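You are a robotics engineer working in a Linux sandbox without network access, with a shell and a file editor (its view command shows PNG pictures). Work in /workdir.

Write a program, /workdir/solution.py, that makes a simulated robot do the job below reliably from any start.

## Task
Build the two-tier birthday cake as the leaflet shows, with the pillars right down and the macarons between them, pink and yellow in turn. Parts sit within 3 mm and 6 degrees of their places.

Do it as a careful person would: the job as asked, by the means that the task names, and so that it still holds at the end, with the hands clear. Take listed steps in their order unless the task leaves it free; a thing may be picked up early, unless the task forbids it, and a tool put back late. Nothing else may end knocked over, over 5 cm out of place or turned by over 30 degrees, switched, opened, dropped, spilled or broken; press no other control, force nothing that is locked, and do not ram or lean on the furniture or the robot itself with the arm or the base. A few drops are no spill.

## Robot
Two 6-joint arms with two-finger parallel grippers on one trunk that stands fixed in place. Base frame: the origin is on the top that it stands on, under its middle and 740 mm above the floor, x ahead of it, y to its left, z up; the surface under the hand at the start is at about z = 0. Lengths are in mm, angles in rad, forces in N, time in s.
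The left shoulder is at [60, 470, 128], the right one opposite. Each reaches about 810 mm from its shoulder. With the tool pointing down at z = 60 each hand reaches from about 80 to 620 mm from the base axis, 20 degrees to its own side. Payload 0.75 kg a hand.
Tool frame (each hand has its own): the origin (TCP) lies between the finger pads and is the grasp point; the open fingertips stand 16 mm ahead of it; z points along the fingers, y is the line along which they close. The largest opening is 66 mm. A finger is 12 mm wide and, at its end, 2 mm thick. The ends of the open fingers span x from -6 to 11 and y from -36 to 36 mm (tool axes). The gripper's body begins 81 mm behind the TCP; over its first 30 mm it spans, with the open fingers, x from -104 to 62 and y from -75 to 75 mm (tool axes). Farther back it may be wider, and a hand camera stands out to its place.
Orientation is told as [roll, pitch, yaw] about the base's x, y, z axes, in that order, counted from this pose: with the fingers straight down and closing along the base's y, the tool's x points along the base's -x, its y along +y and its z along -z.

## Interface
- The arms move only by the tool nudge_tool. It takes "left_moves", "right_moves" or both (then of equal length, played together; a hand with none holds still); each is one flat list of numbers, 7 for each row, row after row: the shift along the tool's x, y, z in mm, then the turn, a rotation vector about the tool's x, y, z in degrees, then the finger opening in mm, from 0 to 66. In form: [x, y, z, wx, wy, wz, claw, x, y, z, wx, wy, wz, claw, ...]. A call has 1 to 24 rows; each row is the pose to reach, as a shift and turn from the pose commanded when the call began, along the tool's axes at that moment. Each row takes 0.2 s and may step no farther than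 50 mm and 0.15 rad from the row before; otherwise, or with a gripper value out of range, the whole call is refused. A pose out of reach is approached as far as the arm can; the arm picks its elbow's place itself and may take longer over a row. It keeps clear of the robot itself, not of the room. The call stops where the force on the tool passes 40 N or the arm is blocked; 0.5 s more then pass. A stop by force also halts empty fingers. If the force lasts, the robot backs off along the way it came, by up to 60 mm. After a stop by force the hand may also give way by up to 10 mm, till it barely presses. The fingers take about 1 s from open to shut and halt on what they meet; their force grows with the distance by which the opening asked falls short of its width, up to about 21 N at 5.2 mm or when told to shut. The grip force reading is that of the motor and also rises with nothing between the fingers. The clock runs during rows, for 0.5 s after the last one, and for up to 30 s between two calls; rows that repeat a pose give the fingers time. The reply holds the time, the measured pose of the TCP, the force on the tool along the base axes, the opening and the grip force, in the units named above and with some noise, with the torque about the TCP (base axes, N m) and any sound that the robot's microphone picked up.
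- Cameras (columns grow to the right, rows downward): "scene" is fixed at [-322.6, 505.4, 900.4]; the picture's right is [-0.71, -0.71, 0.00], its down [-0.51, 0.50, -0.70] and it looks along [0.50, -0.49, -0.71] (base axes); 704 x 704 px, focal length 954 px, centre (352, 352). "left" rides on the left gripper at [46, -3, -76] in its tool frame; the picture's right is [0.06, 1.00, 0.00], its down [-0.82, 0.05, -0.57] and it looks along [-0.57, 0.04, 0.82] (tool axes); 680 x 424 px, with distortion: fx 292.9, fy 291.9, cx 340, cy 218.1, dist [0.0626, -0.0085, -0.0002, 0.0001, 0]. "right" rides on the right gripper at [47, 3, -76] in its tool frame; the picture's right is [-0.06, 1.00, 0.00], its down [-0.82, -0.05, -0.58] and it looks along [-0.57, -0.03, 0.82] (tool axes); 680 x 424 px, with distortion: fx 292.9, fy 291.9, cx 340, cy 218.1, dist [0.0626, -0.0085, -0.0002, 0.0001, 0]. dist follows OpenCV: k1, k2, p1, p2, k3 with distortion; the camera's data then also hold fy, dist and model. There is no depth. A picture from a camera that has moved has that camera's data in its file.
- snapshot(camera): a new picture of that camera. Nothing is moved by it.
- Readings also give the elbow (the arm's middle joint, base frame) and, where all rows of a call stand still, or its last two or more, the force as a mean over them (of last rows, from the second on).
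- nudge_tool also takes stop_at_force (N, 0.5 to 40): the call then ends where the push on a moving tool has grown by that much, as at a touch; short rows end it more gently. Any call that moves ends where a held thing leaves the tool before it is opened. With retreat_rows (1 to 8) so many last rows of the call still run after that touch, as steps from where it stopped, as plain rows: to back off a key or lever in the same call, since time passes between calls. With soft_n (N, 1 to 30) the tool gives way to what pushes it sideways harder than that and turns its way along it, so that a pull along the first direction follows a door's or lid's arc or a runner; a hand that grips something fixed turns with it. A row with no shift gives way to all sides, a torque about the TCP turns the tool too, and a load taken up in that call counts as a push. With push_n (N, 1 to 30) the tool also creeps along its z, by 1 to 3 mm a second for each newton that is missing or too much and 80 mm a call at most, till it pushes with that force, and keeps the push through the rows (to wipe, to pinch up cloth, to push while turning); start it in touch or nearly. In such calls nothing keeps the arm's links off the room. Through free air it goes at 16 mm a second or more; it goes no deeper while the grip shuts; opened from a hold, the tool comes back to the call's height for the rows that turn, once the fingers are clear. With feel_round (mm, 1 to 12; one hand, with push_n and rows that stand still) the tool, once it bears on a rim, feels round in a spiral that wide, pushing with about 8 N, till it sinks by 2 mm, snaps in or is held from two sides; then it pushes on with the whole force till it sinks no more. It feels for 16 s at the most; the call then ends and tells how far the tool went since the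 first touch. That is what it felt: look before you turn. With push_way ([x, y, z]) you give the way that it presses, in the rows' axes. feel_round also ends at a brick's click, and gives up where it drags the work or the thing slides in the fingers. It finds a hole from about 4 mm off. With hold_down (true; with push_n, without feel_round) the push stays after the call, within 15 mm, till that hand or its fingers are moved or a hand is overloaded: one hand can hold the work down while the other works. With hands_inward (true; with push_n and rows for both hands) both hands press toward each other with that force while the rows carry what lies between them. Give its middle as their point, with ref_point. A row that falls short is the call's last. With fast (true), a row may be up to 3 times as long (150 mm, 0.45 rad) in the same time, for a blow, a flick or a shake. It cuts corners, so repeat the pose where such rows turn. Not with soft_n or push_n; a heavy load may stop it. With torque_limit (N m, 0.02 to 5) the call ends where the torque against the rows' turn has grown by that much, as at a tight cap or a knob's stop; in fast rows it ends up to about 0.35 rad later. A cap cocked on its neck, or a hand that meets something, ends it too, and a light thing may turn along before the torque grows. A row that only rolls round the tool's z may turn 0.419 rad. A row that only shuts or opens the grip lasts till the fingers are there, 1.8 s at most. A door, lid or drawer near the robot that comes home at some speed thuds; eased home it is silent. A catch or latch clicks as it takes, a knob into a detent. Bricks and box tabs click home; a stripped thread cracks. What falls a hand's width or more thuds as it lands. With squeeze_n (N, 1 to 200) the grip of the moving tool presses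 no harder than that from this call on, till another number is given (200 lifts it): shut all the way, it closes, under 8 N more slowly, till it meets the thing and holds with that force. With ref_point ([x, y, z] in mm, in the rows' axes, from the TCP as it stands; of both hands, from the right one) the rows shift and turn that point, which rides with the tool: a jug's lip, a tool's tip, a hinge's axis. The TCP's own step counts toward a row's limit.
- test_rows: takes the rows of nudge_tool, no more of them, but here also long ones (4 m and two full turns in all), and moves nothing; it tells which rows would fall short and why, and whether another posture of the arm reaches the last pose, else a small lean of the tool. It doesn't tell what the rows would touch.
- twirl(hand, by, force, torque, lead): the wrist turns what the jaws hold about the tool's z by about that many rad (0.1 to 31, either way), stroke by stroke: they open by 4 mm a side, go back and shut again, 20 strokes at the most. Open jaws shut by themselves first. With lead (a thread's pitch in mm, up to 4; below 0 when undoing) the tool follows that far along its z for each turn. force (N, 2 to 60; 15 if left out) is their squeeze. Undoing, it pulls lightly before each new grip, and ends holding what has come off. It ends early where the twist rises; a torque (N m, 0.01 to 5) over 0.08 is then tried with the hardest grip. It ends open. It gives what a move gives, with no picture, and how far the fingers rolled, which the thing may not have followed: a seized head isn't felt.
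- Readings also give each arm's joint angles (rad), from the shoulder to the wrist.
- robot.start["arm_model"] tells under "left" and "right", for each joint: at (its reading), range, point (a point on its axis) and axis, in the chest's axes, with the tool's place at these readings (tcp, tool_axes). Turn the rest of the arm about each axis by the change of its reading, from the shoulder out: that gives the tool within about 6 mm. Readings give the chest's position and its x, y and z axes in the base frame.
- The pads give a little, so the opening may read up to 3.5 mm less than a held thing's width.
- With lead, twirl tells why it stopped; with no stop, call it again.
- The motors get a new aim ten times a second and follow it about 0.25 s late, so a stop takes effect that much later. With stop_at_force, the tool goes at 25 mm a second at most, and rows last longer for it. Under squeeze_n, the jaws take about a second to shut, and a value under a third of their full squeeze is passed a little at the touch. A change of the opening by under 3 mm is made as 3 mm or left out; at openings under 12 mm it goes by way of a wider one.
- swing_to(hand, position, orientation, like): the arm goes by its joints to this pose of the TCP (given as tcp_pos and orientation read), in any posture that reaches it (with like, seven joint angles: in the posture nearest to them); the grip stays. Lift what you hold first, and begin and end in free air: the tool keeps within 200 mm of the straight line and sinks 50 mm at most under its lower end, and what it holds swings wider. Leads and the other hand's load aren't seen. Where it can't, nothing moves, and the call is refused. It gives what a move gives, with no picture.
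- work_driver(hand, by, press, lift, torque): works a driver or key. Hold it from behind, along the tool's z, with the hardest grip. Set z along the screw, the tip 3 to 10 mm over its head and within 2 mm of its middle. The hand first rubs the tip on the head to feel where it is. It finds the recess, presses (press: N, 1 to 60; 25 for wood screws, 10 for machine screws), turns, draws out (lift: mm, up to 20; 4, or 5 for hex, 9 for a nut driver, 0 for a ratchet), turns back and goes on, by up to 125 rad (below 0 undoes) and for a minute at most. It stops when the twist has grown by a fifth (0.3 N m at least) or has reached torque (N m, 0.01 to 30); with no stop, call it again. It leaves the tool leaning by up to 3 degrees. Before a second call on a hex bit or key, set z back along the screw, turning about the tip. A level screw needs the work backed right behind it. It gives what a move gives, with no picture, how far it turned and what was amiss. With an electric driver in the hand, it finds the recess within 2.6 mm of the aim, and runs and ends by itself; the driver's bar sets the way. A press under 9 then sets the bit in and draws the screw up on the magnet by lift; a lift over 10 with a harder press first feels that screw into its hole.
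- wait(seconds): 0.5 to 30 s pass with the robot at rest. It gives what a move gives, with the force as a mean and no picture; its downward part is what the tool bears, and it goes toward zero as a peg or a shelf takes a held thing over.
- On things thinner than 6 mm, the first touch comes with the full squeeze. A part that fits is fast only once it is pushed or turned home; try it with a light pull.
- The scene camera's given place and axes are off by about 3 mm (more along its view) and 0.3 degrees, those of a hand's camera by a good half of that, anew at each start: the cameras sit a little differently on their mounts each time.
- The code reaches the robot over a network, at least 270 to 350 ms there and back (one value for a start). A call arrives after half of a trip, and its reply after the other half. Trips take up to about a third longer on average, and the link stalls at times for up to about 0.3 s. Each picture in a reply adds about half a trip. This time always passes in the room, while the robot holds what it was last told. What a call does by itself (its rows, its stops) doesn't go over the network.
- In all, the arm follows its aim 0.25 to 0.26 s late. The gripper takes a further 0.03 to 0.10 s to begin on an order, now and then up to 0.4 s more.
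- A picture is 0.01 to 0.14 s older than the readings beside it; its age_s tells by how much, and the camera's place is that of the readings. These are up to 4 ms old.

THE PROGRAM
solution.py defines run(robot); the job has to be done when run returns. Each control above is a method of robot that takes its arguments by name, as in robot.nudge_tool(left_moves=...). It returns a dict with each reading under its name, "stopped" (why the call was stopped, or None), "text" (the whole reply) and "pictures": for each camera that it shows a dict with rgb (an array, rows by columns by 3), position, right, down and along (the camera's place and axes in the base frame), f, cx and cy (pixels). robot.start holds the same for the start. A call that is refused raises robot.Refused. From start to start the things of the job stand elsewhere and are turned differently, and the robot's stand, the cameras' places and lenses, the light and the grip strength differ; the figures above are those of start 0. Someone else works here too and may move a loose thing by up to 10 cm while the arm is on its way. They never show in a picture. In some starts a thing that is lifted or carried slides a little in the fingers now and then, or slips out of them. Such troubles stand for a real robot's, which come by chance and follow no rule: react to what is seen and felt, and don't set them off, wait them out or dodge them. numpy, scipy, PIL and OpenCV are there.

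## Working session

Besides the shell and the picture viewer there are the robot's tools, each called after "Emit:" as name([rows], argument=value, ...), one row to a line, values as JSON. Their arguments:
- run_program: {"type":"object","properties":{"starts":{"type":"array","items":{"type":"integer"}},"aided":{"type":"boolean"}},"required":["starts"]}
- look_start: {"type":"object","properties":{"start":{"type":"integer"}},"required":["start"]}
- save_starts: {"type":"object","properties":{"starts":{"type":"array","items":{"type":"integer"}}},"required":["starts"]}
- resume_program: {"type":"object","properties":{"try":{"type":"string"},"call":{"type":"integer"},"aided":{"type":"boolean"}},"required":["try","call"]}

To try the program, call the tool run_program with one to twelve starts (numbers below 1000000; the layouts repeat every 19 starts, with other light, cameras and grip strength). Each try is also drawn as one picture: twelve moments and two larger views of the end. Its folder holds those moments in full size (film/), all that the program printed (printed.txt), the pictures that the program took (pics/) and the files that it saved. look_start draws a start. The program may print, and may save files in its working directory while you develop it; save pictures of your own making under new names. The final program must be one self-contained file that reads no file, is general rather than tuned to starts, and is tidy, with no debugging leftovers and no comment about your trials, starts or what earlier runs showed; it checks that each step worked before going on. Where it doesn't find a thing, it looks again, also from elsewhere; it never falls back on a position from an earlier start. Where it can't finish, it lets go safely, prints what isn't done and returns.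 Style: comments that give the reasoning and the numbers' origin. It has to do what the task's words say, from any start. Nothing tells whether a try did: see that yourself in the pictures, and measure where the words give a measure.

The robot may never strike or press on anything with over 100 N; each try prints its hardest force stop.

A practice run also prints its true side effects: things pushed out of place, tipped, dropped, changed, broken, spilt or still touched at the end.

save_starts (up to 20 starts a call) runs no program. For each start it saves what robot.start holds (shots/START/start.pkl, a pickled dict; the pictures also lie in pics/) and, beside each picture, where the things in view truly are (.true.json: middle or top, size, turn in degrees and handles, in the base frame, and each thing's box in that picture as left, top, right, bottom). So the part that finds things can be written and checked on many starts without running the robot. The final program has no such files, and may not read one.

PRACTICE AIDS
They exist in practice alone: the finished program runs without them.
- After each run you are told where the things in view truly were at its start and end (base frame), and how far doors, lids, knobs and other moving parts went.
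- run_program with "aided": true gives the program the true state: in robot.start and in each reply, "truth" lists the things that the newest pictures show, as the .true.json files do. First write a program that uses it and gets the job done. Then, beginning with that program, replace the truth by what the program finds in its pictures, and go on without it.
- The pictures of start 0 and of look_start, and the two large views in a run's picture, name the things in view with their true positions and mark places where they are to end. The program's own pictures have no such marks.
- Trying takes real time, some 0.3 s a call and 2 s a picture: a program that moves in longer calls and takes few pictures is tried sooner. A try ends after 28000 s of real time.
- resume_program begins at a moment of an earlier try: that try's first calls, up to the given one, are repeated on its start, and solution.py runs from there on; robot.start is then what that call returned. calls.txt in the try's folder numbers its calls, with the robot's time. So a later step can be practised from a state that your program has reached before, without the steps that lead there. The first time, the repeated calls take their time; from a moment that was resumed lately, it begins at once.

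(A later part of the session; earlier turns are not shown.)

```bash
cd /workdir; cat src/0*.py src/10_geo.py src/20_arm.py
```

```text
import itertools

import cv2
import numpy as np
from scipy.spatial.distance import cdist
from scipy.spatial.transform import Rotation

# ------------------------------------------------------------------------------------------------
# Geometry. A pose is a 4 x 4 matrix; lengths are in mm.
# ------------------------------------------------------------------------------------------------

UP = np.array([0.0, 0.0, 1.0])
FINGERS_DOWN = np.diag([-1.0, 1.0, -1.0])      # the tool's axes at the orientation [0, 0, 0]
NONE = (-np.inf, None)                         # the score and the choice where there is no choice


def turn(vector):
    return cv2.Rodrigues(np.asarray(vector, float))[0]


def turn_of(matrix):
    return Rotation.from_matrix(matrix[:3, :3]).as_rotvec()


def pose(place=(0, 0, 0), axes=None):
    result = np.eye(4)
    result[:3, 3] = place
    if axes is not None:
        result[:3, :3] = axes
    return result


def inverse(frame):
    return pose(-frame[:3, :3].T @ frame[:3, 3], frame[:3, :3].T)


def apply(frame, points):
    return np.asarray(points, float) @ frame[:3, :3].T + frame[:3, 3]


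def shifted(frame, shift):
    return pose(frame[:3, 3] + shift, frame[:3, :3])


def small(six):
    """The pose of a shift (first three) and a rotation vector (last three)."""
    return pose(six[:3], turn(six[3:]))


def about_z(angle):
    return turn(UP * angle)


def heading(angle):
    return np.array([np.cos(angle), np.sin(angle), 0.0])


def bearing(vector):
    return np.arctan2(vector[1], vector[0])


def wrap(angle, period=2 * np.pi):
    return (angle + period / 2) % period - period / 2


def length(vector):
    return float(np.linalg.norm(vector))


def unit(vector):
    return np.asarray(vector, float) / max(length(vector), 1e-9)


def squared_up(axes):
    """The rotation nearest to axes that were given with few digits."""
    left, _, right = np.linalg.svd(np.asarray(axes, float))
    return left @ right


def angle_about(axis, start, end):
    """The turn about the axis that brings one direction as near as can be to another."""
    return np.arctan2(axis @ np.cross(start, end), start @ end - (start @ axis) * (end @ axis))


def between(start, end, part):
    swing = turn_of(end[:3, :3] @ start[:3, :3].T)
    return pose(start[:3, 3] + part * (end[:3, 3] - start[:3, 3]), turn(swing * part) @ start[:3, :3])


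def tool_axes(yaw, lean=0.0):
    """Fingers down, closing across the heading `yaw`, their tips leaning toward it by `lean`."""
    return about_z(yaw) @ turn([0, -lean, 0]) @ FINGERS_DOWN


def best(choices):
    """The (score, choice) pair with the highest score."""
    return max([NONE, *choices], key=lambda choice: choice[0])


class Unknown:
    """A few numbers to be estimated, with what is believed about them so far."""

    def __init__(self, value, spread):
        self.value = np.array(value, float)
        self.loosen(spread)

    def loosen(self, spread):
        self.cov = np.diag(np.broadcast_to(np.square(spread, dtype=float), self.value.shape))

    @property
    def spread(self):
        return np.sqrt(np.diag(self.cov))


# ------------------------------------------------------------------------------------------------
# The arms
# ------------------------------------------------------------------------------------------------

JOINTS = [0, 1, 3, 4, 5, 6]       # of the seven angles in a reading, the third is no joint
WIDE_OPEN = 66.0
SPARE_REACH = 14.0                # the last of the reach is kept for sag and corrections

# A joint comes to rest short of its command by its friction, and beyond it by its sag (rad, the
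# sag per unit of Arm.load). These are starting values; each arm learns the rest as it moves.
FRICTION = np.array([5.0, 12.0, 8.0, 3.0, 3.0, 5.0]) * 1e-3
SAG = np.array([0.0, 2.8, 3.3, 15.0, 5.0, 0.0]) * 1e-3
# A joint is left alone where its move would shift the fingers by under about a quarter of a mm.
DEAD_BAND = np.array([0.5, 0.6, 0.8, 1.5, 1.5, 4.0]) * 1e-3

# How far an arm truly is from its readings: six joint offsets (rad, largest at the wrist), the
# give of shoulder, elbow and wrist under their load, and the seat of the camera (the given
# "good half" of 3 mm and 0.3 degrees).
CALIBRATION_SPREAD = np.r_[np.radians([0.5, 0.6, 0.8, 2.0, 2.0, 4.0]), 0.001, 0.002, 0.02,
                           1.5, 1.5, 2.0, np.radians([0.2, 0.2, 0.2])]


class Arm:
    """Kinematics of one arm, what it truly does, and what it was last told."""

    def __init__(self, side, start):
        model = start["arm_model"][side]
        chest = pose(start["chest position"], squared_up(np.transpose(start["chest axes"])))
        self.side = side
        self.points = apply(chest, np.array(model["point"])[JOINTS])
        self.axes = np.array([unit(chest[:3, :3] @ model["axis"][j]) for j in JOINTS])
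        self.zero = np.array(model["at"])[JOINTS]
        self.limits = np.array(model["range"])[JOINTS]
        self.home = chest @ pose(model["tcp"], squared_up(np.transpose(model["tool_axes"])))
        self.shoulder = self.points[1]
        self.wrist = apply(inverse(self.home), self.points[4])
        self.calibration = Unknown(np.zeros(15), CALIBRATION_SPREAD)
        self.bias = np.zeros(6)                 # what the last picture showed beyond the calibration
        self.opening = WIDE_OPEN
        self.held = None
        self.gain = 1.0                         # what makes the work top grey in its camera
        self.way = np.zeros(6)                  # the way that each joint last moved
        self.learned = np.zeros((2, 6))         # what the friction model misses, down and up
        self.read(start)
        self.command = self.angles.copy()
        self.mounts = []
        self.note_mount(start["pictures"][side])

    def read(self, reply):
        side = self.side
        axes = Rotation.from_euler("xyz", reply[side + "_orientation"]).as_matrix() @ FINGERS_DOWN
        self.read_pose = pose(reply[side + "_tcp_pos"], axes)
        # The tool's pose has more digits than the joint angles, so these are taken from it.
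        self.angles = self.solve(self.read_pose, np.array(reply[side + "_joint angles"])[JOINTS], self.as_read)
        self.force = np.array(reply[side + "_contact_force"])
        # Around a held thing the pads give, and the fingers stand wider than they read.
        self.gap = max(reply[side + "_opening"], self.held.shape.width + 1 if self.held else 0)
        self.read_gap = reply[side + "_opening"]

    def note_mount(self, picture):
        """The camera's given place on the hand, as the median over the pictures so far."""
        mount = inverse(self.read_pose) @ given_pose(picture)
        self.mounts.append(np.r_[mount[:3, 3], turn_of(mount)])
        self.mount = small(np.median(self.mounts, axis=0))

    def chain(self, angles):
        """The tool's pose, and a point and the axis of each joint."""
        axes, shift = np.eye(3), np.zeros(3)
        points, lines = np.empty((6, 3)), np.empty((6, 3))
        for j in range(6):
            points[j], lines[j] = axes @ self.points[j] + shift, axes @ self.axes[j]
            step = turn(lines[j] * (angles[j] - self.zero[j]))
            axes, shift = step @ axes, step @ (shift - points[j]) + points[j]
        return pose(shift, axes) @ self.home, points, lines

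    def load(self, angles):
        """Gravity's torque on each joint, about in N m, from rough masses of arm and hand."""
        tool, points, lines = self.chain(angles)
        torque = np.zeros(6)
        for middle, mass, last in (((points[1] + points[2]) / 2, 0.8, 2), ((points[2] + points[4]) / 2, 0.7, 3),
                                   (apply(tool, [0, 0, -120]), 0.8, 6)):
            arms = middle - points[:last]
            torque[:last] += mass * (lines[:last, 1] * arms[:, 0] - lines[:last, 0] * arms[:, 1]) / 100
        return torque

    def as_read(self, angles):
        return self.chain(angles)

    def calibrated(self, angles):
        value = self.calibration.value
        give = np.array([0, value[6], value[7], value[8], value[8], 0])
        return self.chain(angles + value[:6] + give * self.load(angles))

    def truly(self, angles):
        tool, points, lines = self.calibrated(angles)
        return tool @ small(self.bias), points, lines

    @property
    def tool(self):
        """Where the tool truly is."""
        return self.truly(self.angles)[0]

    def frame(self, views=()):
        """The tool's pose as the arm's own view among these has it."""
        own = [view for view in views if view.arm is self]
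        return own[0].tool if own else self.tool

    @property
    def camera(self):
        """The camera's true pose in the tool's frame."""
        return self.mount @ small(self.calibration.value[9:])

    def solve(self, goal, seed, model=None):
        """Joint angles near the seed that bring the tool to the goal, or as near as they can."""
        angles = np.array(seed, float)
        weight = np.array([1, 1, 1, 200, 200, 200.0])
        for _ in range(30):
            tool, points, lines = (model or self.truly)(angles)
            miss = np.r_[goal[:3, 3] - tool[:3, 3], turn_of(goal[:3, :3] @ tool[:3, :3].T)] * weight
            if length(miss) < 0.02:
                break
            slope = np.vstack([np.cross(lines, tool[:3, 3] - points).T, lines.T]) * weight[:, None]
            step = np.linalg.solve(slope.T @ slope + np.eye(6), slope.T @ miss)
            angles = np.clip(angles + step * min(1, 0.4 / np.abs(step).max()), *self.limits.T)
        return angles

    def posture(self, goal):
        """The joint angles, elbow up, for a pose of the tool; None where the arm is not at ease.

        This is the closed form for the arm as read, which is near enough to plan with.
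        """
        wrist = apply(goal, self.wrist) - self.shoulder
        upper, fore = self.points[2] - self.shoulder, self.points[4] - self.points[2]
        if not 150 < length(wrist) < length(upper) + length(fore) - SPARE_REACH or length(wrist[:2]) < 70:
            return None
        bend = np.arccos((wrist @ wrist - upper @ upper - fore @ fore) / (2 * length(upper) * length(fore)))
        steps = np.zeros(6)
        steps[0] = angle_about(self.axes[0], upper + fore, wrist)
        steps[2] = bend - angle_about(self.axes[2], upper, fore)
        swing, elbow = turn(self.axes[0] * steps[0]), turn(self.axes[2] * steps[2])
        steps[1] = angle_about(self.axes[1], upper + elbow @ fore, swing.T @ wrist)
        rest = (swing @ turn(self.axes[1] * steps[1]) @ elbow).T @ goal[:3, :3] @ self.home[:3, :3].T
        steps[4] = np.arccos(np.clip(self.axes[3] @ rest @ self.axes[5], -1, 1)) - self.zero[4]
        pitch = turn(self.axes[4] * steps[4])
        steps[3] = angle_about(self.axes[3], pitch @ self.axes[5], rest @ self.axes[5])
        rest = (turn(self.axes[3] * steps[3]) @ pitch).T @ rest
        steps[5] = angle_about(self.axes[5], self.axes[4], rest @ self.axes[4])
        angles = wrap(self.zero + steps)
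        # Clear of the joints' ends, and of the straight wrist, where two of them spin wildly.
        inside = (angles > self.limits[:, 0] + 0.12) & (angles < self.limits[:, 1] - 0.12)
        return angles if inside.all() and angles[4] > 0.3 else None

    def line(self, corners, seed=None):
        """The postures along straight lines through these poses, from the seed's posture on."""
        postures = [self.angles if seed is None else seed]
        start = self.truly(postures[0])[0]
        for end in corners:
            count = int(span(start, end) / 20) + 1
            for k in range(count):
                postures.append(self.solve(between(start, end, (k + 1) / count), postures[-1]))
            start = end
        return postures

    def paced(self, postures, step):
        """Postures along a way, the tool at most `step` mm on from each to the next, easing in and out."""
        fine = np.vstack([postures[0]] + [np.linspace(a, b, int(np.abs(b - a).max() / 0.1) + 2)[1:]
                                          for a, b in zip(postures, postures[1:])])
        tools = [self.chain(angles)[0] for angles in fine]
        legs = np.maximum([span(a, b) for a, b in zip(tools, tools[1:])], 180 * np.abs(np.diff(fine, axis=0)).max(1))
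        marks = np.r_[0, np.cumsum(legs + 1e-6)]
        count = int(np.ceil(marks[-1] / step))
        speeds = np.r_[0.5, np.ones(count - 1), 0.6, 0.25] if count > 1 else np.ones(1 + (marks[-1] > 5))
        ways = np.cumsum(speeds) / speeds.sum() * marks[-1]
        return np.transpose([np.interp(ways, marks, column) for column in fine.T])

    def lead(self, angles, way):
        """How far the command has to be ahead of these angles for a joint that moves this way."""
        learned = np.where(way > 0, self.learned[1], np.where(way < 0, self.learned[0], self.learned.mean(0)))
        return FRICTION * way - SAG * self.load(angles) + learned

    def commands(self, postures):
        """The joint commands under which the arm goes through these postures."""
        aim, way = self.angles.copy(), self.way.copy()
        # A joint that goes on the same way keeps the lead that it has now: if it stuck short of
        # its last aim, it is thereby pushed harder.
        rest = np.clip(self.command - aim - self.lead(aim, way),
                       -0.6 * FRICTION - 0.004 * (way < 0), 0.6 * FRICTION + 0.004 * (way >= 0))
        result = []
        for wanted in postures:
            step = wanted - aim
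            moves = np.abs(step) > DEAD_BAND
            rest = np.where(moves & (np.sign(step) != way), 0.0, rest * np.exp(-np.abs(step) / 0.2))
            way, aim = np.where(moves, np.sign(step), way), np.where(moves, wanted, aim)
            result.append(aim + self.lead(aim, way) + rest)
        return result, way

    def learn(self, before):
        """After a free move: note how much lead the joints that did move have turned out to need."""
        miss = self.command - self.angles - self.lead(self.angles, self.way)
        for j in np.flatnonzero(np.abs(self.angles - before) > 0.006):
            self.learned[int(self.way[j] > 0), j] += 0.3 * np.clip(miss[j], -FRICTION[j], FRICTION[j])


def given_pose(picture):
    return pose(picture["position"], squared_up(np.transpose([picture["right"], picture["down"], picture["along"]])))


def span(start, end):
    """The way between two poses in mm; a turn counts as the arc of a point 280 mm out."""
    return max(length(end[:3, 3] - start[:3, 3]), 280 * length(turn_of(inverse(start) @ end)))


class Body:
    """Both arms: turns true poses into rows, and pictures into views."""

    def __init__(self, robot):
        self.robot = robot
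        self.left, self.right = self.arms = Arm("left", robot.start), Arm("right", robot.start)

    def other(self, arm):
        return self.right if arm is self.left else self.left

    def take(self, reply):
        for arm in self.arms:
            arm.read(reply)
        return reply

    def anchor(self, arm):
        """Rows count from the commanded pose, which no reading tells; a swing to the spot sets it."""
        arm.way = np.zeros(6)
        arm.command = arm.angles + arm.lead(arm.angles, arm.way)
        goal = arm.chain(arm.command)[0]
        orientation = Rotation.from_matrix(goal[:3, :3] @ FINGERS_DOWN).as_euler("xyz")
        self.take(self.robot.swing_to(hand=arm.side, position=goal[:3, 3].tolist(), orientation=orientation.tolist(),
                                      like=np.insert(arm.angles, 2, 0.0).tolist()))

    def play(self, plans, **options):
        """Sends lists of joint commands, one list an arm. Returns the last reply."""
        count = max(len(plan) for plan in plans.values())
        steps = [{arm: plan[min(k, len(plan) - 1)] for arm, plan in plans.items()} for k in range(count)]
        rows, last = [], {arm: arm.command for arm in plans}
        for step in steps:
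            # A row may step 50 mm and 0.15 rad at most.
            jumps = [inverse(arm.chain(last[arm])[0]) @ arm.chain(step[arm])[0] for arm in plans]
            parts = int(max(max(length(jump[:3, 3]) / 46, length(turn_of(jump)) / 0.138) for jump in jumps)) + 1
            rows += [{arm: last[arm] + (step[arm] - last[arm]) * (k + 1) / parts for arm in plans} for k in range(parts)]
            last = step
        for batch in np.array_split(rows, -(-len(rows) // 24)):
            moves = {}
            for arm in plans:
                back = inverse(arm.chain(arm.command)[0])
                shifts = [back @ arm.chain(row[arm])[0] for row in batch]
                moves[arm.side + "_moves"] = [float(v) for shift in shifts
                                              for v in (*shift[:3, 3], *np.degrees(turn_of(shift)), arm.opening)]
            reply = self.take(self.robot.nudge_tool(**moves, **options))
            for arm in plans:
                arm.command = batch[-1][arm]
            if reply["stopped"]:
                for arm in plans:
                    arm.command = arm.angles + arm.lead(arm.angles, 0 * arm.way)
                break
        return reply

    def follow(self, arm, legs, **options):
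        """Takes an arm along legs of (postures, mm a row). Returns whether it ran to the end."""
        before = arm.angles
        plan, arm.way = arm.commands(np.vstack([arm.paced(*leg) for leg in legs]))
        if self.play({arm: plan}, **options)["stopped"]:
            return False
        arm.learn(before)
        return True

    def move(self, arm, *corners, step=25.0, **options):
        """Takes the true tool along straight lines through these poses."""
        return self.follow(arm, [(arm.line(corners), step)], **options)

    def settle(self, arm, goal, point=(0, 0, 0), sideways=0.8, upright=2.0, tries=5):
        """Corrects until a point of the tool is this near to its place. Returns what is left."""
        for attempt in range(tries + 1):
            miss = apply(goal, point) - apply(arm.tool, point)
            if attempt == tries or (length(miss[:2]) <= sideways and abs(miss[2]) <= upright):
                return miss
            self.move(arm, goal, step=12.0)

    def grip(self, arm, opening, squeeze=200, rows=1):
        arm.opening = opening
        return self.play({arm: [arm.command] * rows}, squeeze_n=squeeze)

    def look(self, arm):
        picture = self.robot.snapshot(camera=arm.side)["pictures"][arm.side]
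        arm.note_mount(picture)
        view = View(picture, arm.gain, arm)
        for body in arm_bodies(arm, True) + arm_bodies(self.other(arm), False):
            view.cover(body)
        return view

cat: 'src/0*.py': No such file or directory
```

```bash
cd /workdir; cat src/30_vision.py src/40_things.py
```

```text
# ------------------------------------------------------------------------------------------------
# Seeing: a thing's outline is drawn into the pictures where it is believed to be, the true edges
# are sought across it, and the beliefs are corrected until both agree.
# ------------------------------------------------------------------------------------------------

# What a calibrated arm's pose may still be off by in one picture (mm, rad).
VIEW_SPREAD = np.r_[0.7, 0.7, 0.7, np.radians([0.15, 0.15, 0.15])]
SURE = np.r_[0.01, 0.01, 0.01, 1e-4, 1e-4, 1e-4, 1e-4]


class View:
    """A picture, with the means to go between its pixels and the base frame."""

    def __init__(self, picture, gain, arm=None):
        self.arm = arm
        self.raw = picture["rgb"]
        self.height, self.width = self.raw.shape[:2]
        self.lens = np.array([[picture["f"], 0, picture["cx"] - 0.5],
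                              [0, picture.get("fy", picture["f"]), picture["cy"] - 0.5], [0, 0, 1]])
        self.distortion = np.array(picture.get("dist", np.zeros(5)), float)
        self.given = given_pose(picture)
        self.error = Unknown(arm.bias if arm else np.zeros(6), VIEW_SPREAD)
        self.blocked = np.zeros(self.raw.shape[:2], np.uint8)
        if arm:
            self.angles = arm.solve(self.given @ inverse(arm.mount), arm.angles, arm.as_read)
            self.gap = arm.gap
            self.cached = (None, None)
        self.balance(gain)

    def balance(self, gain):
        self.rgb = cv2.GaussianBlur(self.raw.astype(np.float32), (0, 0), 0.6) * np.float32(gain)

    @property
    def tool(self):
        key = self.arm.calibration.value.tobytes()
        if self.cached[0] != key:
            self.cached = (key, self.arm.calibrated(self.angles)[0])
        return self.cached[1] @ small(self.error.value)

    @property
    def camera(self):
        return self.tool @ self.arm.camera if self.arm else self.given @ small(self.error.value)

    def pixels(self, local):
        """Pixels of points in the camera's frame; NaN far outside of its field."""
        flat = local[..., :2] / np.maximum(local[..., 2:], 1e-3)
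        square = np.sum(flat ** 2, axis=-1, keepdims=True)
        flat = flat * np.where(square < 4, 1 + self.distortion[0] * square + self.distortion[1] * square ** 2, np.nan)
        return flat * self.lens.diagonal()[:2] + self.lens[:2, 2]

    def project(self, points):
        return self.pixels(apply(inverse(self.camera), points))

    def on_level(self, pixels, height):
        """Where the rays of these pixels meet the level at this height."""
        flat = cv2.undistortPoints(np.array(pixels, float).reshape(-1, 1, 2), self.lens, self.distortion)[:, 0]
        camera = self.camera
        rays = np.c_[flat, np.ones(len(flat))] @ camera[:3, :3].T
        return camera[:3, 3] + rays * ((height - camera[2, 3]) / np.minimum(rays[:, 2], -1e-3))[:, None]

    def cover(self, corners):
        """Marks what a convex body with these corners hides, with a rim of 2 px."""
        local = apply(inverse(self.camera), corners)
        if local[:, 2].max() < 3:
            return
        flat = cv2.convexHull((local[:, :2] / np.maximum(local[:, 2:], 3)).astype(np.float32))
        area, part = cv2.intersectConvexConvex(flat, np.float32([[-1.3, -0.9], [1.3, -0.9], [1.3, 0.9], [-1.3, 0.9]]))
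        if area > 0:
            border = np.linspace(part[:, 0], np.roll(part[:, 0], -1, axis=0), 8, axis=1).reshape(-1, 2)
            border = self.pixels(np.c_[border, np.ones(len(border))]).round().astype(np.int32)
            cv2.fillPoly(self.blocked, [border], 1)
            cv2.polylines(self.blocked, [border], True, 1, 4)

    def shows(self, pixels, margin=3):
        """Which pixels lie in the picture and not behind the robot."""
        pixels = np.nan_to_num(pixels, nan=-99)
        x, y = pixels[..., 0], pixels[..., 1]
        inside = (x >= margin) & (y >= margin) & (x < self.width - 1 - margin) & (y < self.height - 1 - margin)
        rows, columns = np.clip(y, 0, self.height - 1).astype(int), np.clip(x, 0, self.width - 1).astype(int)
        return inside & (self.blocked[rows, columns] == 0)

    def sample(self, pixels, image=None):
        image = self.rgb if image is None else image
        flat = np.nan_to_num(pixels, nan=-99).astype(np.float32).reshape(-1, 2)
        padded = np.resize(flat, (-(-len(flat) // 512), 512, 2))
        values = cv2.remap(image, padded, None, cv2.INTER_LINEAR, borderMode=cv2.BORDER_REPLICATE)
        return values.reshape(-1, *image.shape[2:])[:len(flat)].reshape(*pixels.shape[:-1], *image.shape[2:])


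def ramp(value, low, high):
    return np.clip((value - low) / (high - low), 0, 1)


def likeness(kind, rgb):
    """From 0 to 1: how much colours look like a kind of thing, the work top being grey at 128."""
    red, green, blue = (rgb[..., k] + 6 for k in range(3))
    if kind == "blue":
        return ramp(blue / red, 1.25, 1.7)
    if kind == "sponge":          # the inside of a hole, from tan at its rim to black
        return np.maximum(ramp(red / blue, 1.05, 1.25), ramp(-green, -60, -40) * ramp(-blue / red, -1.3, -1.1))
    if kind == "white":
        return ramp(green, 90, 130) * ramp(-np.abs(np.log(red / blue)), -0.35, -0.22)
    if kind == "red":
        return ramp(red / green, 1.9, 2.6) * ramp(red, 50, 80)
    if kind == "pink":
        return ramp(red / green, 1.2, 1.42) * ramp(blue / green, 0.85, 1.0) * ramp(green, 45, 70)
    if kind == "yellow":
        return ramp(green / blue, 1.4, 1.9) * ramp(-red / green, -1.65, -1.45) * ramp(green, 45, 80)
    if kind == "gold":
        return ramp(green / blue, 1.25, 1.6) * ramp(red / green, 1.0, 1.1)
    if kind == "wood":
        return ramp(red / blue, 1.25, 1.5) * ramp(-red / green, -1.7, -1.5) * ramp(-green / blue, -2.1, -1.8)
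    return ramp(-rgb.max(axis=-1), -85, -60)      # the robot's black


def edge_likeness(kind, inner, outer):
    """How much the colours on both sides of an edge look like the border of this kind of thing."""
    if kind == "sponge":
        glaze = np.maximum(ramp(outer[..., 2] / (outer[..., 0] + 6), 1.0, 1.2), ramp(outer[..., 1], 130, 170))
        return likeness(kind, inner) * glaze * ramp(outer[..., 2], 45, 65)
    if kind in ("white", "floor"):      # in the hand's shadow white is dark, but it still has no hue
        hue = np.log((inner[..., 0] + 6) / (inner[..., 2] + 6))
        brighter = ramp(inner[..., 1] / (outer[..., 1] + 1), 0.92, 1.08)
        neutral = ramp(inner[..., 1], 35, 60) * ramp(-np.abs(hue), -0.42, -0.28)
        return neutral * (0.5 + 0.5 * brighter if kind == "white" else 1 - brighter)
    if kind == "blue":            # seen at a slant, the glaze mirrors what is around it
        inside, outside = ((colour[..., 2] + 6) / (colour[..., 0] + 6) for colour in (inner, outer))
        return ramp(inside, 1.15, 1.45) * ramp(inside / outside, 1.05, 1.3) * (1 - 0.8 * likeness(kind, outer))
    if kind == "black":
        return likeness(kind, inner) * ramp(outer.max(axis=-1) / (inner.max(axis=-1) + 6), 1.2, 1.6)
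    return likeness(kind, inner) * (1 - 0.9 * likeness(kind, outer))


def ring(radius, height, count=32, middle=(0, 0)):
    angles = np.arange(count) * 2 * np.pi / count
    return np.c_[middle[0] + radius * np.cos(angles), middle[1] + radius * np.sin(angles), np.full(count, height)]


def turned(profile, count=32, middle=(0, 0)):
    """The corners of a convex round body with these (height, radius) pairs."""
    return np.vstack([ring(radius, height, count, middle) for height, radius in profile])


class Thing:
    """A shape and its pose: a rough one and an estimated correction.

    A thing that a hand holds, or that sits in another thing, has its pose in that holder's frame.
    The correction's seventh number is the share by which the thing is squashed along its z.
    """

    def __init__(self, shape, frame, holder=None):
        self.shape, self.pieces = shape, shape.pieces
        self.put(frame, holder)

    def put(self, frame, holder=None, squash=0.0):
        self.holder = holder
        self.rough = inverse(holder.frame()) @ frame if holder else frame
        self.error = Unknown(np.r_[np.zeros(6), squash], SURE)

    def doubt(self, spread, axes=np.eye(3), pivot=(0, 0, 0)):
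        """Keeps the pose, but lets it shift along these axes, and turn about them through its point `pivot`."""
        self.rough, squash = self.local, self.error.value[6]
        lever = np.eye(6)
        lever[:3, 3:] = np.cross(np.eye(3), pivot)
        ways = lever @ np.kron(np.eye(2), self.frame()[:3, :3].T @ axes)
        self.error = Unknown(np.r_[np.zeros(6), squash], np.r_[SURE[:6], 0.04 if squash > 0.01 else SURE[6]])
        self.error.cov[:6, :6] += ways @ np.diag(np.square(spread, dtype=float)) @ ways.T
        return self

    @property
    def local(self):
        return self.rough @ small(self.error.value[:6])

    @property
    def holders(self):
        """What it rides on, and what that rides on in turn."""
        return [self.holder] + getattr(self.holder, "holders", []) if self.holder else []

    def frame(self, views=()):
        return self.holder.frame(views) @ self.local if self.holder else self.local

    def drawn(self, views=()):
        """Its frame, flattened by the squash, which leaves the level 8 mm up in place."""
        squash = self.error.value[6]
        return self.frame(views) @ pose(UP * 8 * squash, np.diag([1, 1, 1 - squash]))

    @property
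    def place(self):
        return self.frame()[:3, 3]


def outline(view, pieces, frame, spacing=3.5):
    """Points on the pieces' silhouette: where on the thing, their outward normals, their pieces."""
    to_camera = inverse(view.camera) @ frame
    hulls = []
    for number, (kind, corners) in enumerate(pieces):
        local = apply(to_camera, corners)
        edge_on = kind in ("sponge", "floor") and unit(local.mean(axis=0)) @ unit(to_camera[:3, 2]) > -0.27
        if local[:, 2].min() > 8 and not edge_on:
            # The hull is taken without the lens's distortion, where straight edges are straight.
            flat = (local[:, :2] / local[:, 2:] * view.lens[0, 0]).astype(np.float32)
            order = cv2.convexHull(flat, returnPoints=False)[:, 0]
            hulls.append((number, kind, corners[order], flat[order], local[order, 2]))
    found = []
    for number, kind, corners, flat, depths in hulls:
        sides = np.roll(flat, -1, axis=0) - flat
        marks = np.r_[0, np.cumsum(np.linalg.norm(sides, axis=1))]
        count = int(np.clip(marks[-1] / spacing, 16, 160))
        ways = (np.arange(count) + 0.5) * marks[-1] / count
        side = np.searchsorted(marks, ways) - 1
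        after = (side + 1) % len(flat)
        part = (ways - marks[side]) / (marks[side + 1] - marks[side])
        spots = flat[side] + sides[side] * part[:, None]
        part = part * depths[side] / (part * depths[side] + (1 - part) * depths[after])
        points = corners[side] + (corners[after] - corners[side]) * part[:, None]
        normals = np.c_[sides[side, 1], -sides[side, 0]] / np.linalg.norm(sides[side], axis=1)[:, None]
        free = np.ones(count, bool)
        for other, other_kind, _, border, _ in hulls:
            if other != number and other_kind == kind:
                edges = np.roll(border, -1, axis=0) - border
                offsets = (spots + 1.5 * normals)[:, None] - border
                free &= ~(offsets[..., 0] * edges[:, 1] - offsets[..., 1] * edges[:, 0] < 0).all(axis=1)
        # The normals in the picture proper follow from a small step along the silhouette.
        local = apply(to_camera, points)
        along = view.pixels(local + np.c_[-normals[:, 1], normals[:, 0], np.zeros(count)] * 0.01) - view.pixels(local)
        normals = np.c_[along[:, 1], -along[:, 0]] / np.linalg.norm(along, axis=1)[:, None]
        free &= view.shows(view.pixels(local))
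        found.append((points[free], normals[free], np.full(free.sum(), number)))
    if not found:
        return np.zeros((0, 3)), np.zeros((0, 2)), np.zeros(0, int)
    return tuple(np.concatenate(column) for column in zip(*found))


def seek_edges(view, pixels, normals, kinds, reach):
    """The best edge within `reach` pixels along each normal, and whether there is one."""
    ways = np.arange(-reach - 3, reach + 3.01, 0.5)
    spots = pixels[:, None] + normals[:, None] * ways[:, None]
    colours, seen = view.sample(spots), view.shows(spots, 0)
    # The slope is taken over 2 px; the colours of both sides 2 px from the edge, past the blur.
    slope = np.linalg.norm(colours[:, 8:-4] - colours[:, 4:-8], axis=2)
    score = np.zeros_like(slope)
    for kind in set(kinds):
        rows = kinds == kind
        score[rows] = edge_likeness(kind, colours[rows, 2:-10], colours[rows, 10:-2])
    score *= np.sqrt(ramp(slope, 8, 70)) * seen[:, 2:-10] * seen[:, 10:-2] * (1 - 0.4 * (ways[6:-6] / reach) ** 2)
    score[:, 1:-1] *= (slope[:, 1:-1] >= slope[:, :-2]) & (slope[:, 1:-1] >= slope[:, 2:])
    best = 1 + score[:, 1:-1].argmax(axis=1)
    rows = np.arange(len(best))
    before, peak, after = slope[rows, best - 1], slope[rows, best], slope[rows, best + 1]
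    way = ways[6:-6][best] + 0.25 * np.clip((before - after) / np.minimum(before - 2 * peak + after, -1e-6), -1, 1)
    return pixels + normals * way[:, None], score[rows, best] > 0.2


def fit(views, things, reaches=(8, 5, 3, 2), also=(), room=None):
    """Corrects the things' poses, the views' own errors and `also` by what the views show.

    Returns, for each thing and view, how many outline points of each piece were in sight (not
    hidden in the room) and how many of these lie on an edge of their kind.
    """
    unknowns = [view.error for view in views] + [thing.error for thing in things] + list(also)
    slots, size = {}, 0
    for unknown in unknowns:
        slots[unknown] = np.arange(size, size + len(unknown.value))
        size += len(unknown.value)
    prior = np.concatenate([unknown.value for unknown in unknowns])
    scale = np.concatenate([unknown.spread for unknown in unknowns])
    belief = np.zeros((size, size))
    for unknown, slot in slots.items():
        belief[np.ix_(slot, slot)] = np.linalg.inv(unknown.cov / np.outer(scale[slot], scale[slot]))
    tally = {}
    for reach in reaches:
        matches = []
        for view, thing in itertools.product(views, things):
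            frame = thing.drawn(views)
            points, normals, numbers = outline(view, thing.pieces, frame)
            if room and len(points):
                open_to_view = room.in_sight(view.camera[:3, 3], apply(frame, points), thing)
                points, normals, numbers = points[open_to_view], normals[open_to_view], numbers[open_to_view]
            count = len(thing.pieces)
            tally[thing, view] = np.bincount(numbers, minlength=count), np.zeros(count, int)
            if len(points):
                kinds = np.array([thing.pieces[number][0] for number in numbers])
                edges, good = seek_edges(view, view.project(apply(frame, points)), normals, kinds, reach)
                if good.sum() >= 5:
                    matches.append((view, thing, points[good], normals[good], edges[good], numbers[good]))
        for _ in range(2):
            normal = belief.copy()
            pull = belief @ ((prior - np.concatenate([unknown.value for unknown in unknowns])) / scale)
            for view, thing, points, normals, edges, numbers in matches:
                def misses():
                    spots = view.project(apply(thing.drawn(views), points))
                    return np.nan_to_num(np.sum((spots - edges) * normals, axis=1))

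                involved = [view] + [other for other in views if other.arm is thing.holder is not None][:1]
                used = {v.error for v in involved} | {v.arm.calibration for v in involved if v.arm}
                used |= {other.error for other in [thing] + thing.holders if other in things}
                miss, columns, slopes = misses(), [], []
                for unknown in (u for u in unknowns if u in used):
                    for k, column in enumerate(slots[unknown]):
                        unknown.value[k] += 0.01 * scale[column]
                        slopes.append((misses() - miss) / 0.01)
                        unknown.value[k] -= 0.01 * scale[column]
                        columns.append(column)
                # Neighbouring edge points err alike, so each counts as if it were good to 1 px only.
                weight = 1 / (1 + (miss / max(0.7, reach / 3)) ** 2)
                slopes = np.array(slopes)
                normal[np.ix_(columns, columns)] += (slopes * weight) @ slopes.T
                pull[columns] -= slopes @ (weight * miss)
                tally[thing, view][1][:] = np.bincount(numbers[np.abs(miss) < 1.3], minlength=len(thing.pieces))
            step = np.linalg.solve(normal, pull) * scale
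            for unknown, slot in slots.items():
                unknown.value += step[slot]
    cov = np.linalg.inv(normal) * np.outer(scale, scale)
    for unknown, slot in slots.items():
        unknown.cov = cov[np.ix_(slot, slot)]
    return tally


def agreement(tally, thing, pieces=slice(None)):
    """The share of the thing's outline, as far as it is in sight, that the pictures bear out."""
    counts = np.array([np.array(pair)[:, pieces].sum(axis=1) for (seen, _), pair in tally.items() if seen is thing])
    in_sight, borne_out = counts.sum(axis=0)
    return borne_out / max(in_sight, 12)


# ------------------------------------------------------------------------------------------------
# The things. Their sizes are measured on the parts; their places on the leaflet's "from above".
# ------------------------------------------------------------------------------------------------

CAKE_TOP = 70.0
PILLAR_HOLES = np.array([[40.0, 40, CAKE_TOP], [-40, 40, CAKE_TOP], [-40, -40, CAKE_TOP], [40, -40, CAKE_TOP]])
MACARON_RING = 72.0
MACARON_HEIGHT = 21.0
RISER_TOP = 50.0
PLATE_RADIUS, RIM, RIM_TOP, TIER_TOP = 72.0, 3.5, 15.5, 46.0      # the tier's frame is on the plate's underside
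STAR_HOLE = np.array([0.0, 0, TIER_TOP])
CANDLE_HOLES = np.array([STAR_HOLE + 30 * heading(k * np.pi / 2) for k in range(4)])


def drum(radius, low, high):
    return slab(0, 0, low, high, radius)


def slab(half_x, half_y, low, high, rounding=0.0, seat=np.eye(4)):
    """A solid to keep clear of: its pose, and the half sides, rounding and half height of a prism."""
    return seat @ pose([0, 0, (low + high) / 2]), (half_x, half_y, rounding, (high - low) / 2)


def cuboid(half_x, half_y, low, high):
    return np.array(list(itertools.product((-half_x, half_x), (-half_y, half_y), (low, high))), float)


class Shape:
    """What a kind of thing looks like (pieces) and what room it takes (solids)."""

    def __init__(self, name, pieces, solids, **measures):
        self.name, self.pieces, self.solids = name, pieces, solids
        vars(self).update(measures)


def star_points():
    """The five points of the star, whose middle is 95.3 mm up the stick; they stand 20.7 mm out."""
    corners = ((20.7, 0), (10.5, np.pi / 5), (10.5, -np.pi / 5), (0.1, np.pi))
    return [("gold", np.array([(radius * np.sin(way + offset), side, 95.3 + radius * np.cos(way + offset))
                               for side in (-3.3, 3.3) for radius, offset in corners]))
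            for way in np.arange(5) * 2 * np.pi / 5]


CAKE = Shape("large cake",
             [("blue", turned([(11, 95.5), (64, 95.5), (68.3, 93.8), (CAKE_TOP, 89.5)], 72))]
             + [("sponge", ring(7.5, CAKE_TOP, 24, hole)) for hole in PILLAR_HOLES],
             [drum(96, 0, CAKE_TOP), drum(118, 0, 12)])
RISER = Shape("riser", [], [drum(39, 0, RISER_TOP)])

# Of the parts: each is the same again after a turn of `spin` degrees about its z. It goes `spike`
# deep into its seat, and is `width` thick where it is gripped.
TIER = Shape("top tier",
             [("white", turned([(0, PLATE_RADIUS), (RIM_TOP, PLATE_RADIUS)], 48)),
              ("white", turned([(RIM_TOP, 46.6), (42, 46.6), (TIER_TOP, 42.6)], 36)),
              ("floor", ring(PLATE_RADIUS - RIM, RIM_TOP, 48))]
             + [("sponge", ring(4.6, TIER_TOP, 16, hole)) for hole in (*CANDLE_HOLES, STAR_HOLE)]
             + [("gold", turned([(4.2, 5), (5.7, 3)], 16, hole)) for hole in PILLAR_HOLES],
             [drum(46.6, 0, TIER_TOP), drum(PLATE_RADIUS, -8, RIM_TOP)],
             spin=90, spike=8.0, width=RIM_TOP)
MACARONS = {colour: Shape(colour + " macaron",
                          [(colour, turned([(0, 14), (5.3, 17.8), (15.7, 17.8), (19.3, 15.6), (MACARON_HEIGHT, 11)], 24))],
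                          [drum(18, 0, MACARON_HEIGHT)], spin=15, spike=0.0, width=35.6)
            for colour in ("pink", "yellow")}

# A rod's frame is at its tip, z along it; it may be gripped at the heights `holds`. Lying down, its
# axis is at the heights `lying` at both ends.
PILLAR = Shape("pillar",
               [("white", turned([(58, 7.9), (107, 7.9), (110, 5.3)], 20)),
                ("white", turned([(0, 3.4), (6, 6.15), (58, 6.15)], 20))],
               [drum(8, 58, 110), drum(6.1, 0, 58)],
               spin=15, spike=58.0, width=16.0, long=110.0, holds=(78.0, 92.0), lying=(8.0, 8.0))
CANDLE = Shape("candle",
               [("red", turned([(31.5, 4.5), (70, 4.5), (75, 1.2)], 16)), ("white", turned([(22, 7), (31.5, 7)], 16)),
                ("white", turned([(0, 1), (5, 2.8), (22, 2.8)], 12))],
               [drum(4.5, 31, 81), drum(7, 22, 32), drum(2.8, 0, 22)],
               spin=15, spike=22.0, width=9.0, long=81.0, holds=(43.0, 55.0, 67.0), lying=(8.8, 3.9))
STAR = Shape("star",
             [("gold", turned([(0, 1), (5, 2.8), (22, 2.8)], 12)), ("gold", turned([(22, 7), (33, 7)], 16)),
              ("gold", turned([(33, 3.4), (85, 3.4)], 12))] + star_points(),
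             [slab(20, 4, 96, 106), slab(13, 4, 78, 116), drum(3.4, 33, 85), drum(7, 22, 33), drum(2.8, 0, 22)],
             spin=180, spike=22.0, width=7.0, long=116.0, holds=(46.0, 56.0, 98.0), lying=(8.0, 3.8))
RODS = (PILLAR, CANDLE, STAR)

# The rods stand 4 mm above the work top, in the `slots` along their block.
PILLAR_BLOCK = Shape("pillar block", [("wood", cuboid(90, 25, 0, 36))], [slab(90, 25, 0, 36)],
                     top=36.0, rod=PILLAR, slots=(-67.5, -22.5, 22.5, 67.5))
CANDLE_BLOCK = Shape("candle block", [("wood", cuboid(100, 25, 0, 26))], [slab(100, 25, 0, 26)],
                     top=26.0, rod=CANDLE, slots=(-80.0, -40.0, 40.0, 80.0))
ROD_FOOT = 4.0

# The leaflet's frame is at the middle of its lower edge, x into it; its face leans back.
LEAFLET_FACE = pose((0, 0, 0), turn([0, np.radians(25), 0]))
LEAFLET = Shape("leaflet", [("white", apply(LEAFLET_FACE, cuboid(0.5, 210, 0, 297)))],
                [slab(50, 210, -50, 297, seat=LEAFLET_FACE @ pose([50, 0, 0]))])

# The robot's own feet and its trunk, which leans back from its foot.
ROBOT = Shape("robot", [], [slab(0, 0, 0, 85, 105, pose([60, side * 470, 0])) for side in (-1, 1)]
              + [drum(55, 0, 50), slab(0, 0, 0, 800, 24, pose((0, 0, 0), turn([0, -0.2, 0])))])

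# A finger's sections: z, from and to in x, and from and to in y counted from half the opening.
FINGER = np.array([[16.6, -1.15, 8.55, -0.3, 1.7], [-19.4, -15.9, 15.8, 4.0, 17.2]])
FINGER_ROOT = np.array([[-19.4, -15.9, 15.8, 4.0, 17.2], [-40, -24.5, 24.5, 6.5, 29], [-68, -24.5, 28, 8, 30]])
FINGER_ROOM = np.array([[16.6, -2, 9, 0, 2], [0, -8.5, 15, 0, 9.5], [-20, -16, 25, 1, 17.5], [-40, -24, 34, 3, 27],
                        [-80, -22, 26, 5, 28]])
PAD = np.array([3.6, 0.0, 9.0])      # the middle of the fingers' solid ends, where they hold best

# The rest of a hand as balls (x, y, z, radius): its rail, its two cameras and its body.
HAND_BALLS = np.array([(x, y, -88, 20) for x in (-6, 12) for y in np.linspace(-61, 61, 7)]
                      + [(50, 0, -84, 15), (-80, -12, -116, 36), (-80, 12, -116, 36), (-45, 0, -140, 26)]
                      + [(0, 0, z, 36) for z in (-130, -165, -200)], float)


def finger_corners(sections, opening, side):
    return np.array([(x, side * (opening / 2 + y), section[0])
                     for section in sections for x in section[1:3] for y in section[3:5]])


def finger_balls():
    """Balls of 1 mm on the skin of one shut finger, closer together near its end."""
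    balls = []
    for z in (16, 12, 8, 4, 0, -5, -10, -16, -23, -31, -40, -50, -62, -75):
        low_x, high_x, low_y, high_y = (np.interp(-z, -FINGER_ROOM[:, 0], column) for column in FINGER_ROOM.T[1:])
        apart = 4.5 if z > -12 else 8.0
        xs = np.linspace(low_x + 1, high_x - 1, int((high_x - low_x) / apart) + 2)
        ys = np.linspace(low_y + 1, high_y - 1, int((high_y - low_y) / apart) + 2)
        balls += [(x, y, z, 1.0) for x in xs for y in ys if x in (xs[0], xs[-1]) or y in (ys[0], ys[-1])]
    return np.array(balls)


FINGER_BALLS = finger_balls()


def hand_balls(opening):
    finger = FINGER_BALLS + [0, opening / 2, 0, 0]
    return np.vstack([finger, finger * [1, -1, 1, 1], HAND_BALLS])


def arm_bodies(arm, own):
    """The corners of convex bodies that make up the arm, or in its own pictures just the fingers."""
    tool, points, _ = arm.truly(arm.angles)
    bodies = [apply(tool, finger_corners(sections, arm.gap, side))
              for sections in (FINGER, FINGER_ROOT) for side in (-1, 1)]
    if not own:
        cube = cuboid(1, 1, -1, 1)
        bodies += [apply(tool, ball[:3] + cube * ball[3]) for ball in HAND_BALLS]
        bodies += [np.vstack([points[j] + 35 * cube, points[k] + 35 * cube]) for j, k in ((1, 2), (2, 4))]
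    return bodies


def thing_balls(shape):
    """A carried thing as balls, in its own frame."""
    balls = []
    for seat, (half_x, half_y, rounding, half_height) in shape.solids:
        radius = min(rounding + half_y, 10)
        heights = np.linspace(-1, 1, int(half_height / radius) + 2) * max(half_height - radius, 0)
        spots = ring(rounding - radius, 0, 24) if rounding > radius else np.outer([-1, 0, 1], [max(half_x - radius, 0), 0, 0])
        balls += [(*apply(seat, spot + UP * height), radius) for spot in np.unique(spots, axis=0) for height in heights]
    return np.array(balls)


def moved(frame, balls):
    return np.c_[apply(frame, balls[:, :3]), balls[:, 3]]


def arm_balls(arm, angles, opening, load=None):
    """The whole arm as balls in the base frame; `load` is balls that ride with the tool."""
    tool, points, _ = arm.chain(angles + arm.calibration.value[:6])
    links = np.vstack([np.linspace(points[1], points[2], 8)[4:], np.linspace(points[2], points[4], 8)[1:]])
    hand = hand_balls(opening) if load is None else np.vstack([hand_balls(opening), load])
    return np.vstack([moved(tool, hand), np.c_[links, np.full(len(links), 36.0)]])


class Room:
    """The work top, these things and some loose balls, to measure clearance against."""

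    def __init__(self, things, balls=None):
        solids = [(thing.drawn() @ seat, sizes) for thing in things for seat, sizes in thing.shape.solids]
        self.backs = np.linalg.inv([frame for frame, _ in solids])
        self.sizes = np.array([sizes for _, sizes in solids])
        self.owners = [thing for thing in things for _ in thing.shape.solids]
        self.balls = balls

    def distances(self, points, solids=slice(None)):
        """From each of these solids to each point; below zero the point is in it."""
        backs = self.backs[solids]
        local = np.abs(points @ backs[:, :3, :3].transpose(0, 2, 1) + backs[:, None, :3, 3])
        half_x, half_y, rounding, half_height = self.sizes[solids].T[..., None]
        across = outside(local[..., 0] - half_x, local[..., 1] - half_y) - rounding
        return outside(across, local[..., 2] - half_height)

    def gaps(self, balls):
        """For each ball, the free way to the nearest thing, or to the work top."""
        gaps = np.minimum(self.distances(balls[:, :3]).min(axis=0), balls[:, 2])
        if self.balls is not None:
            gaps = np.minimum(gaps, (cdist(balls[:, :3], self.balls[:, :3]) - self.balls[:, 3]).min(axis=1))
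        return gaps - balls[:, 3]

    def gap(self, balls):
        return self.gaps(balls).min()

    def in_sight(self, eye, points, owner=None):
        """Which points an eye sees, by walking along each line of sight as far as is surely free."""
        lengths = np.linalg.norm(eye - points, axis=1)
        ways, seen = np.full(len(points), 0.5), np.ones(len(points), bool)
        # A thing's outline grazes its own solids. Only the first of them hides it, when entered by 2 mm.
        slack = np.array([99.0 * (thing is owner) for thing in self.owners])[:, None]
        slack[slack.argmax()] = min(slack.max(), 2.0)
        for _ in range(22):
            free = (self.distances(points + (eye - points) * np.minimum(ways / lengths, 1)[:, None]) + slack).min(axis=0)
            seen &= free > -0.8
            ways += np.maximum(free, 2.5)
        return seen


def outside(a, b):
    """The signed distance from the quarter plane where both are below zero."""
    return np.hypot(np.maximum(a, 0), np.maximum(b, 0)) + np.minimum(np.maximum(a, b), 0)
```

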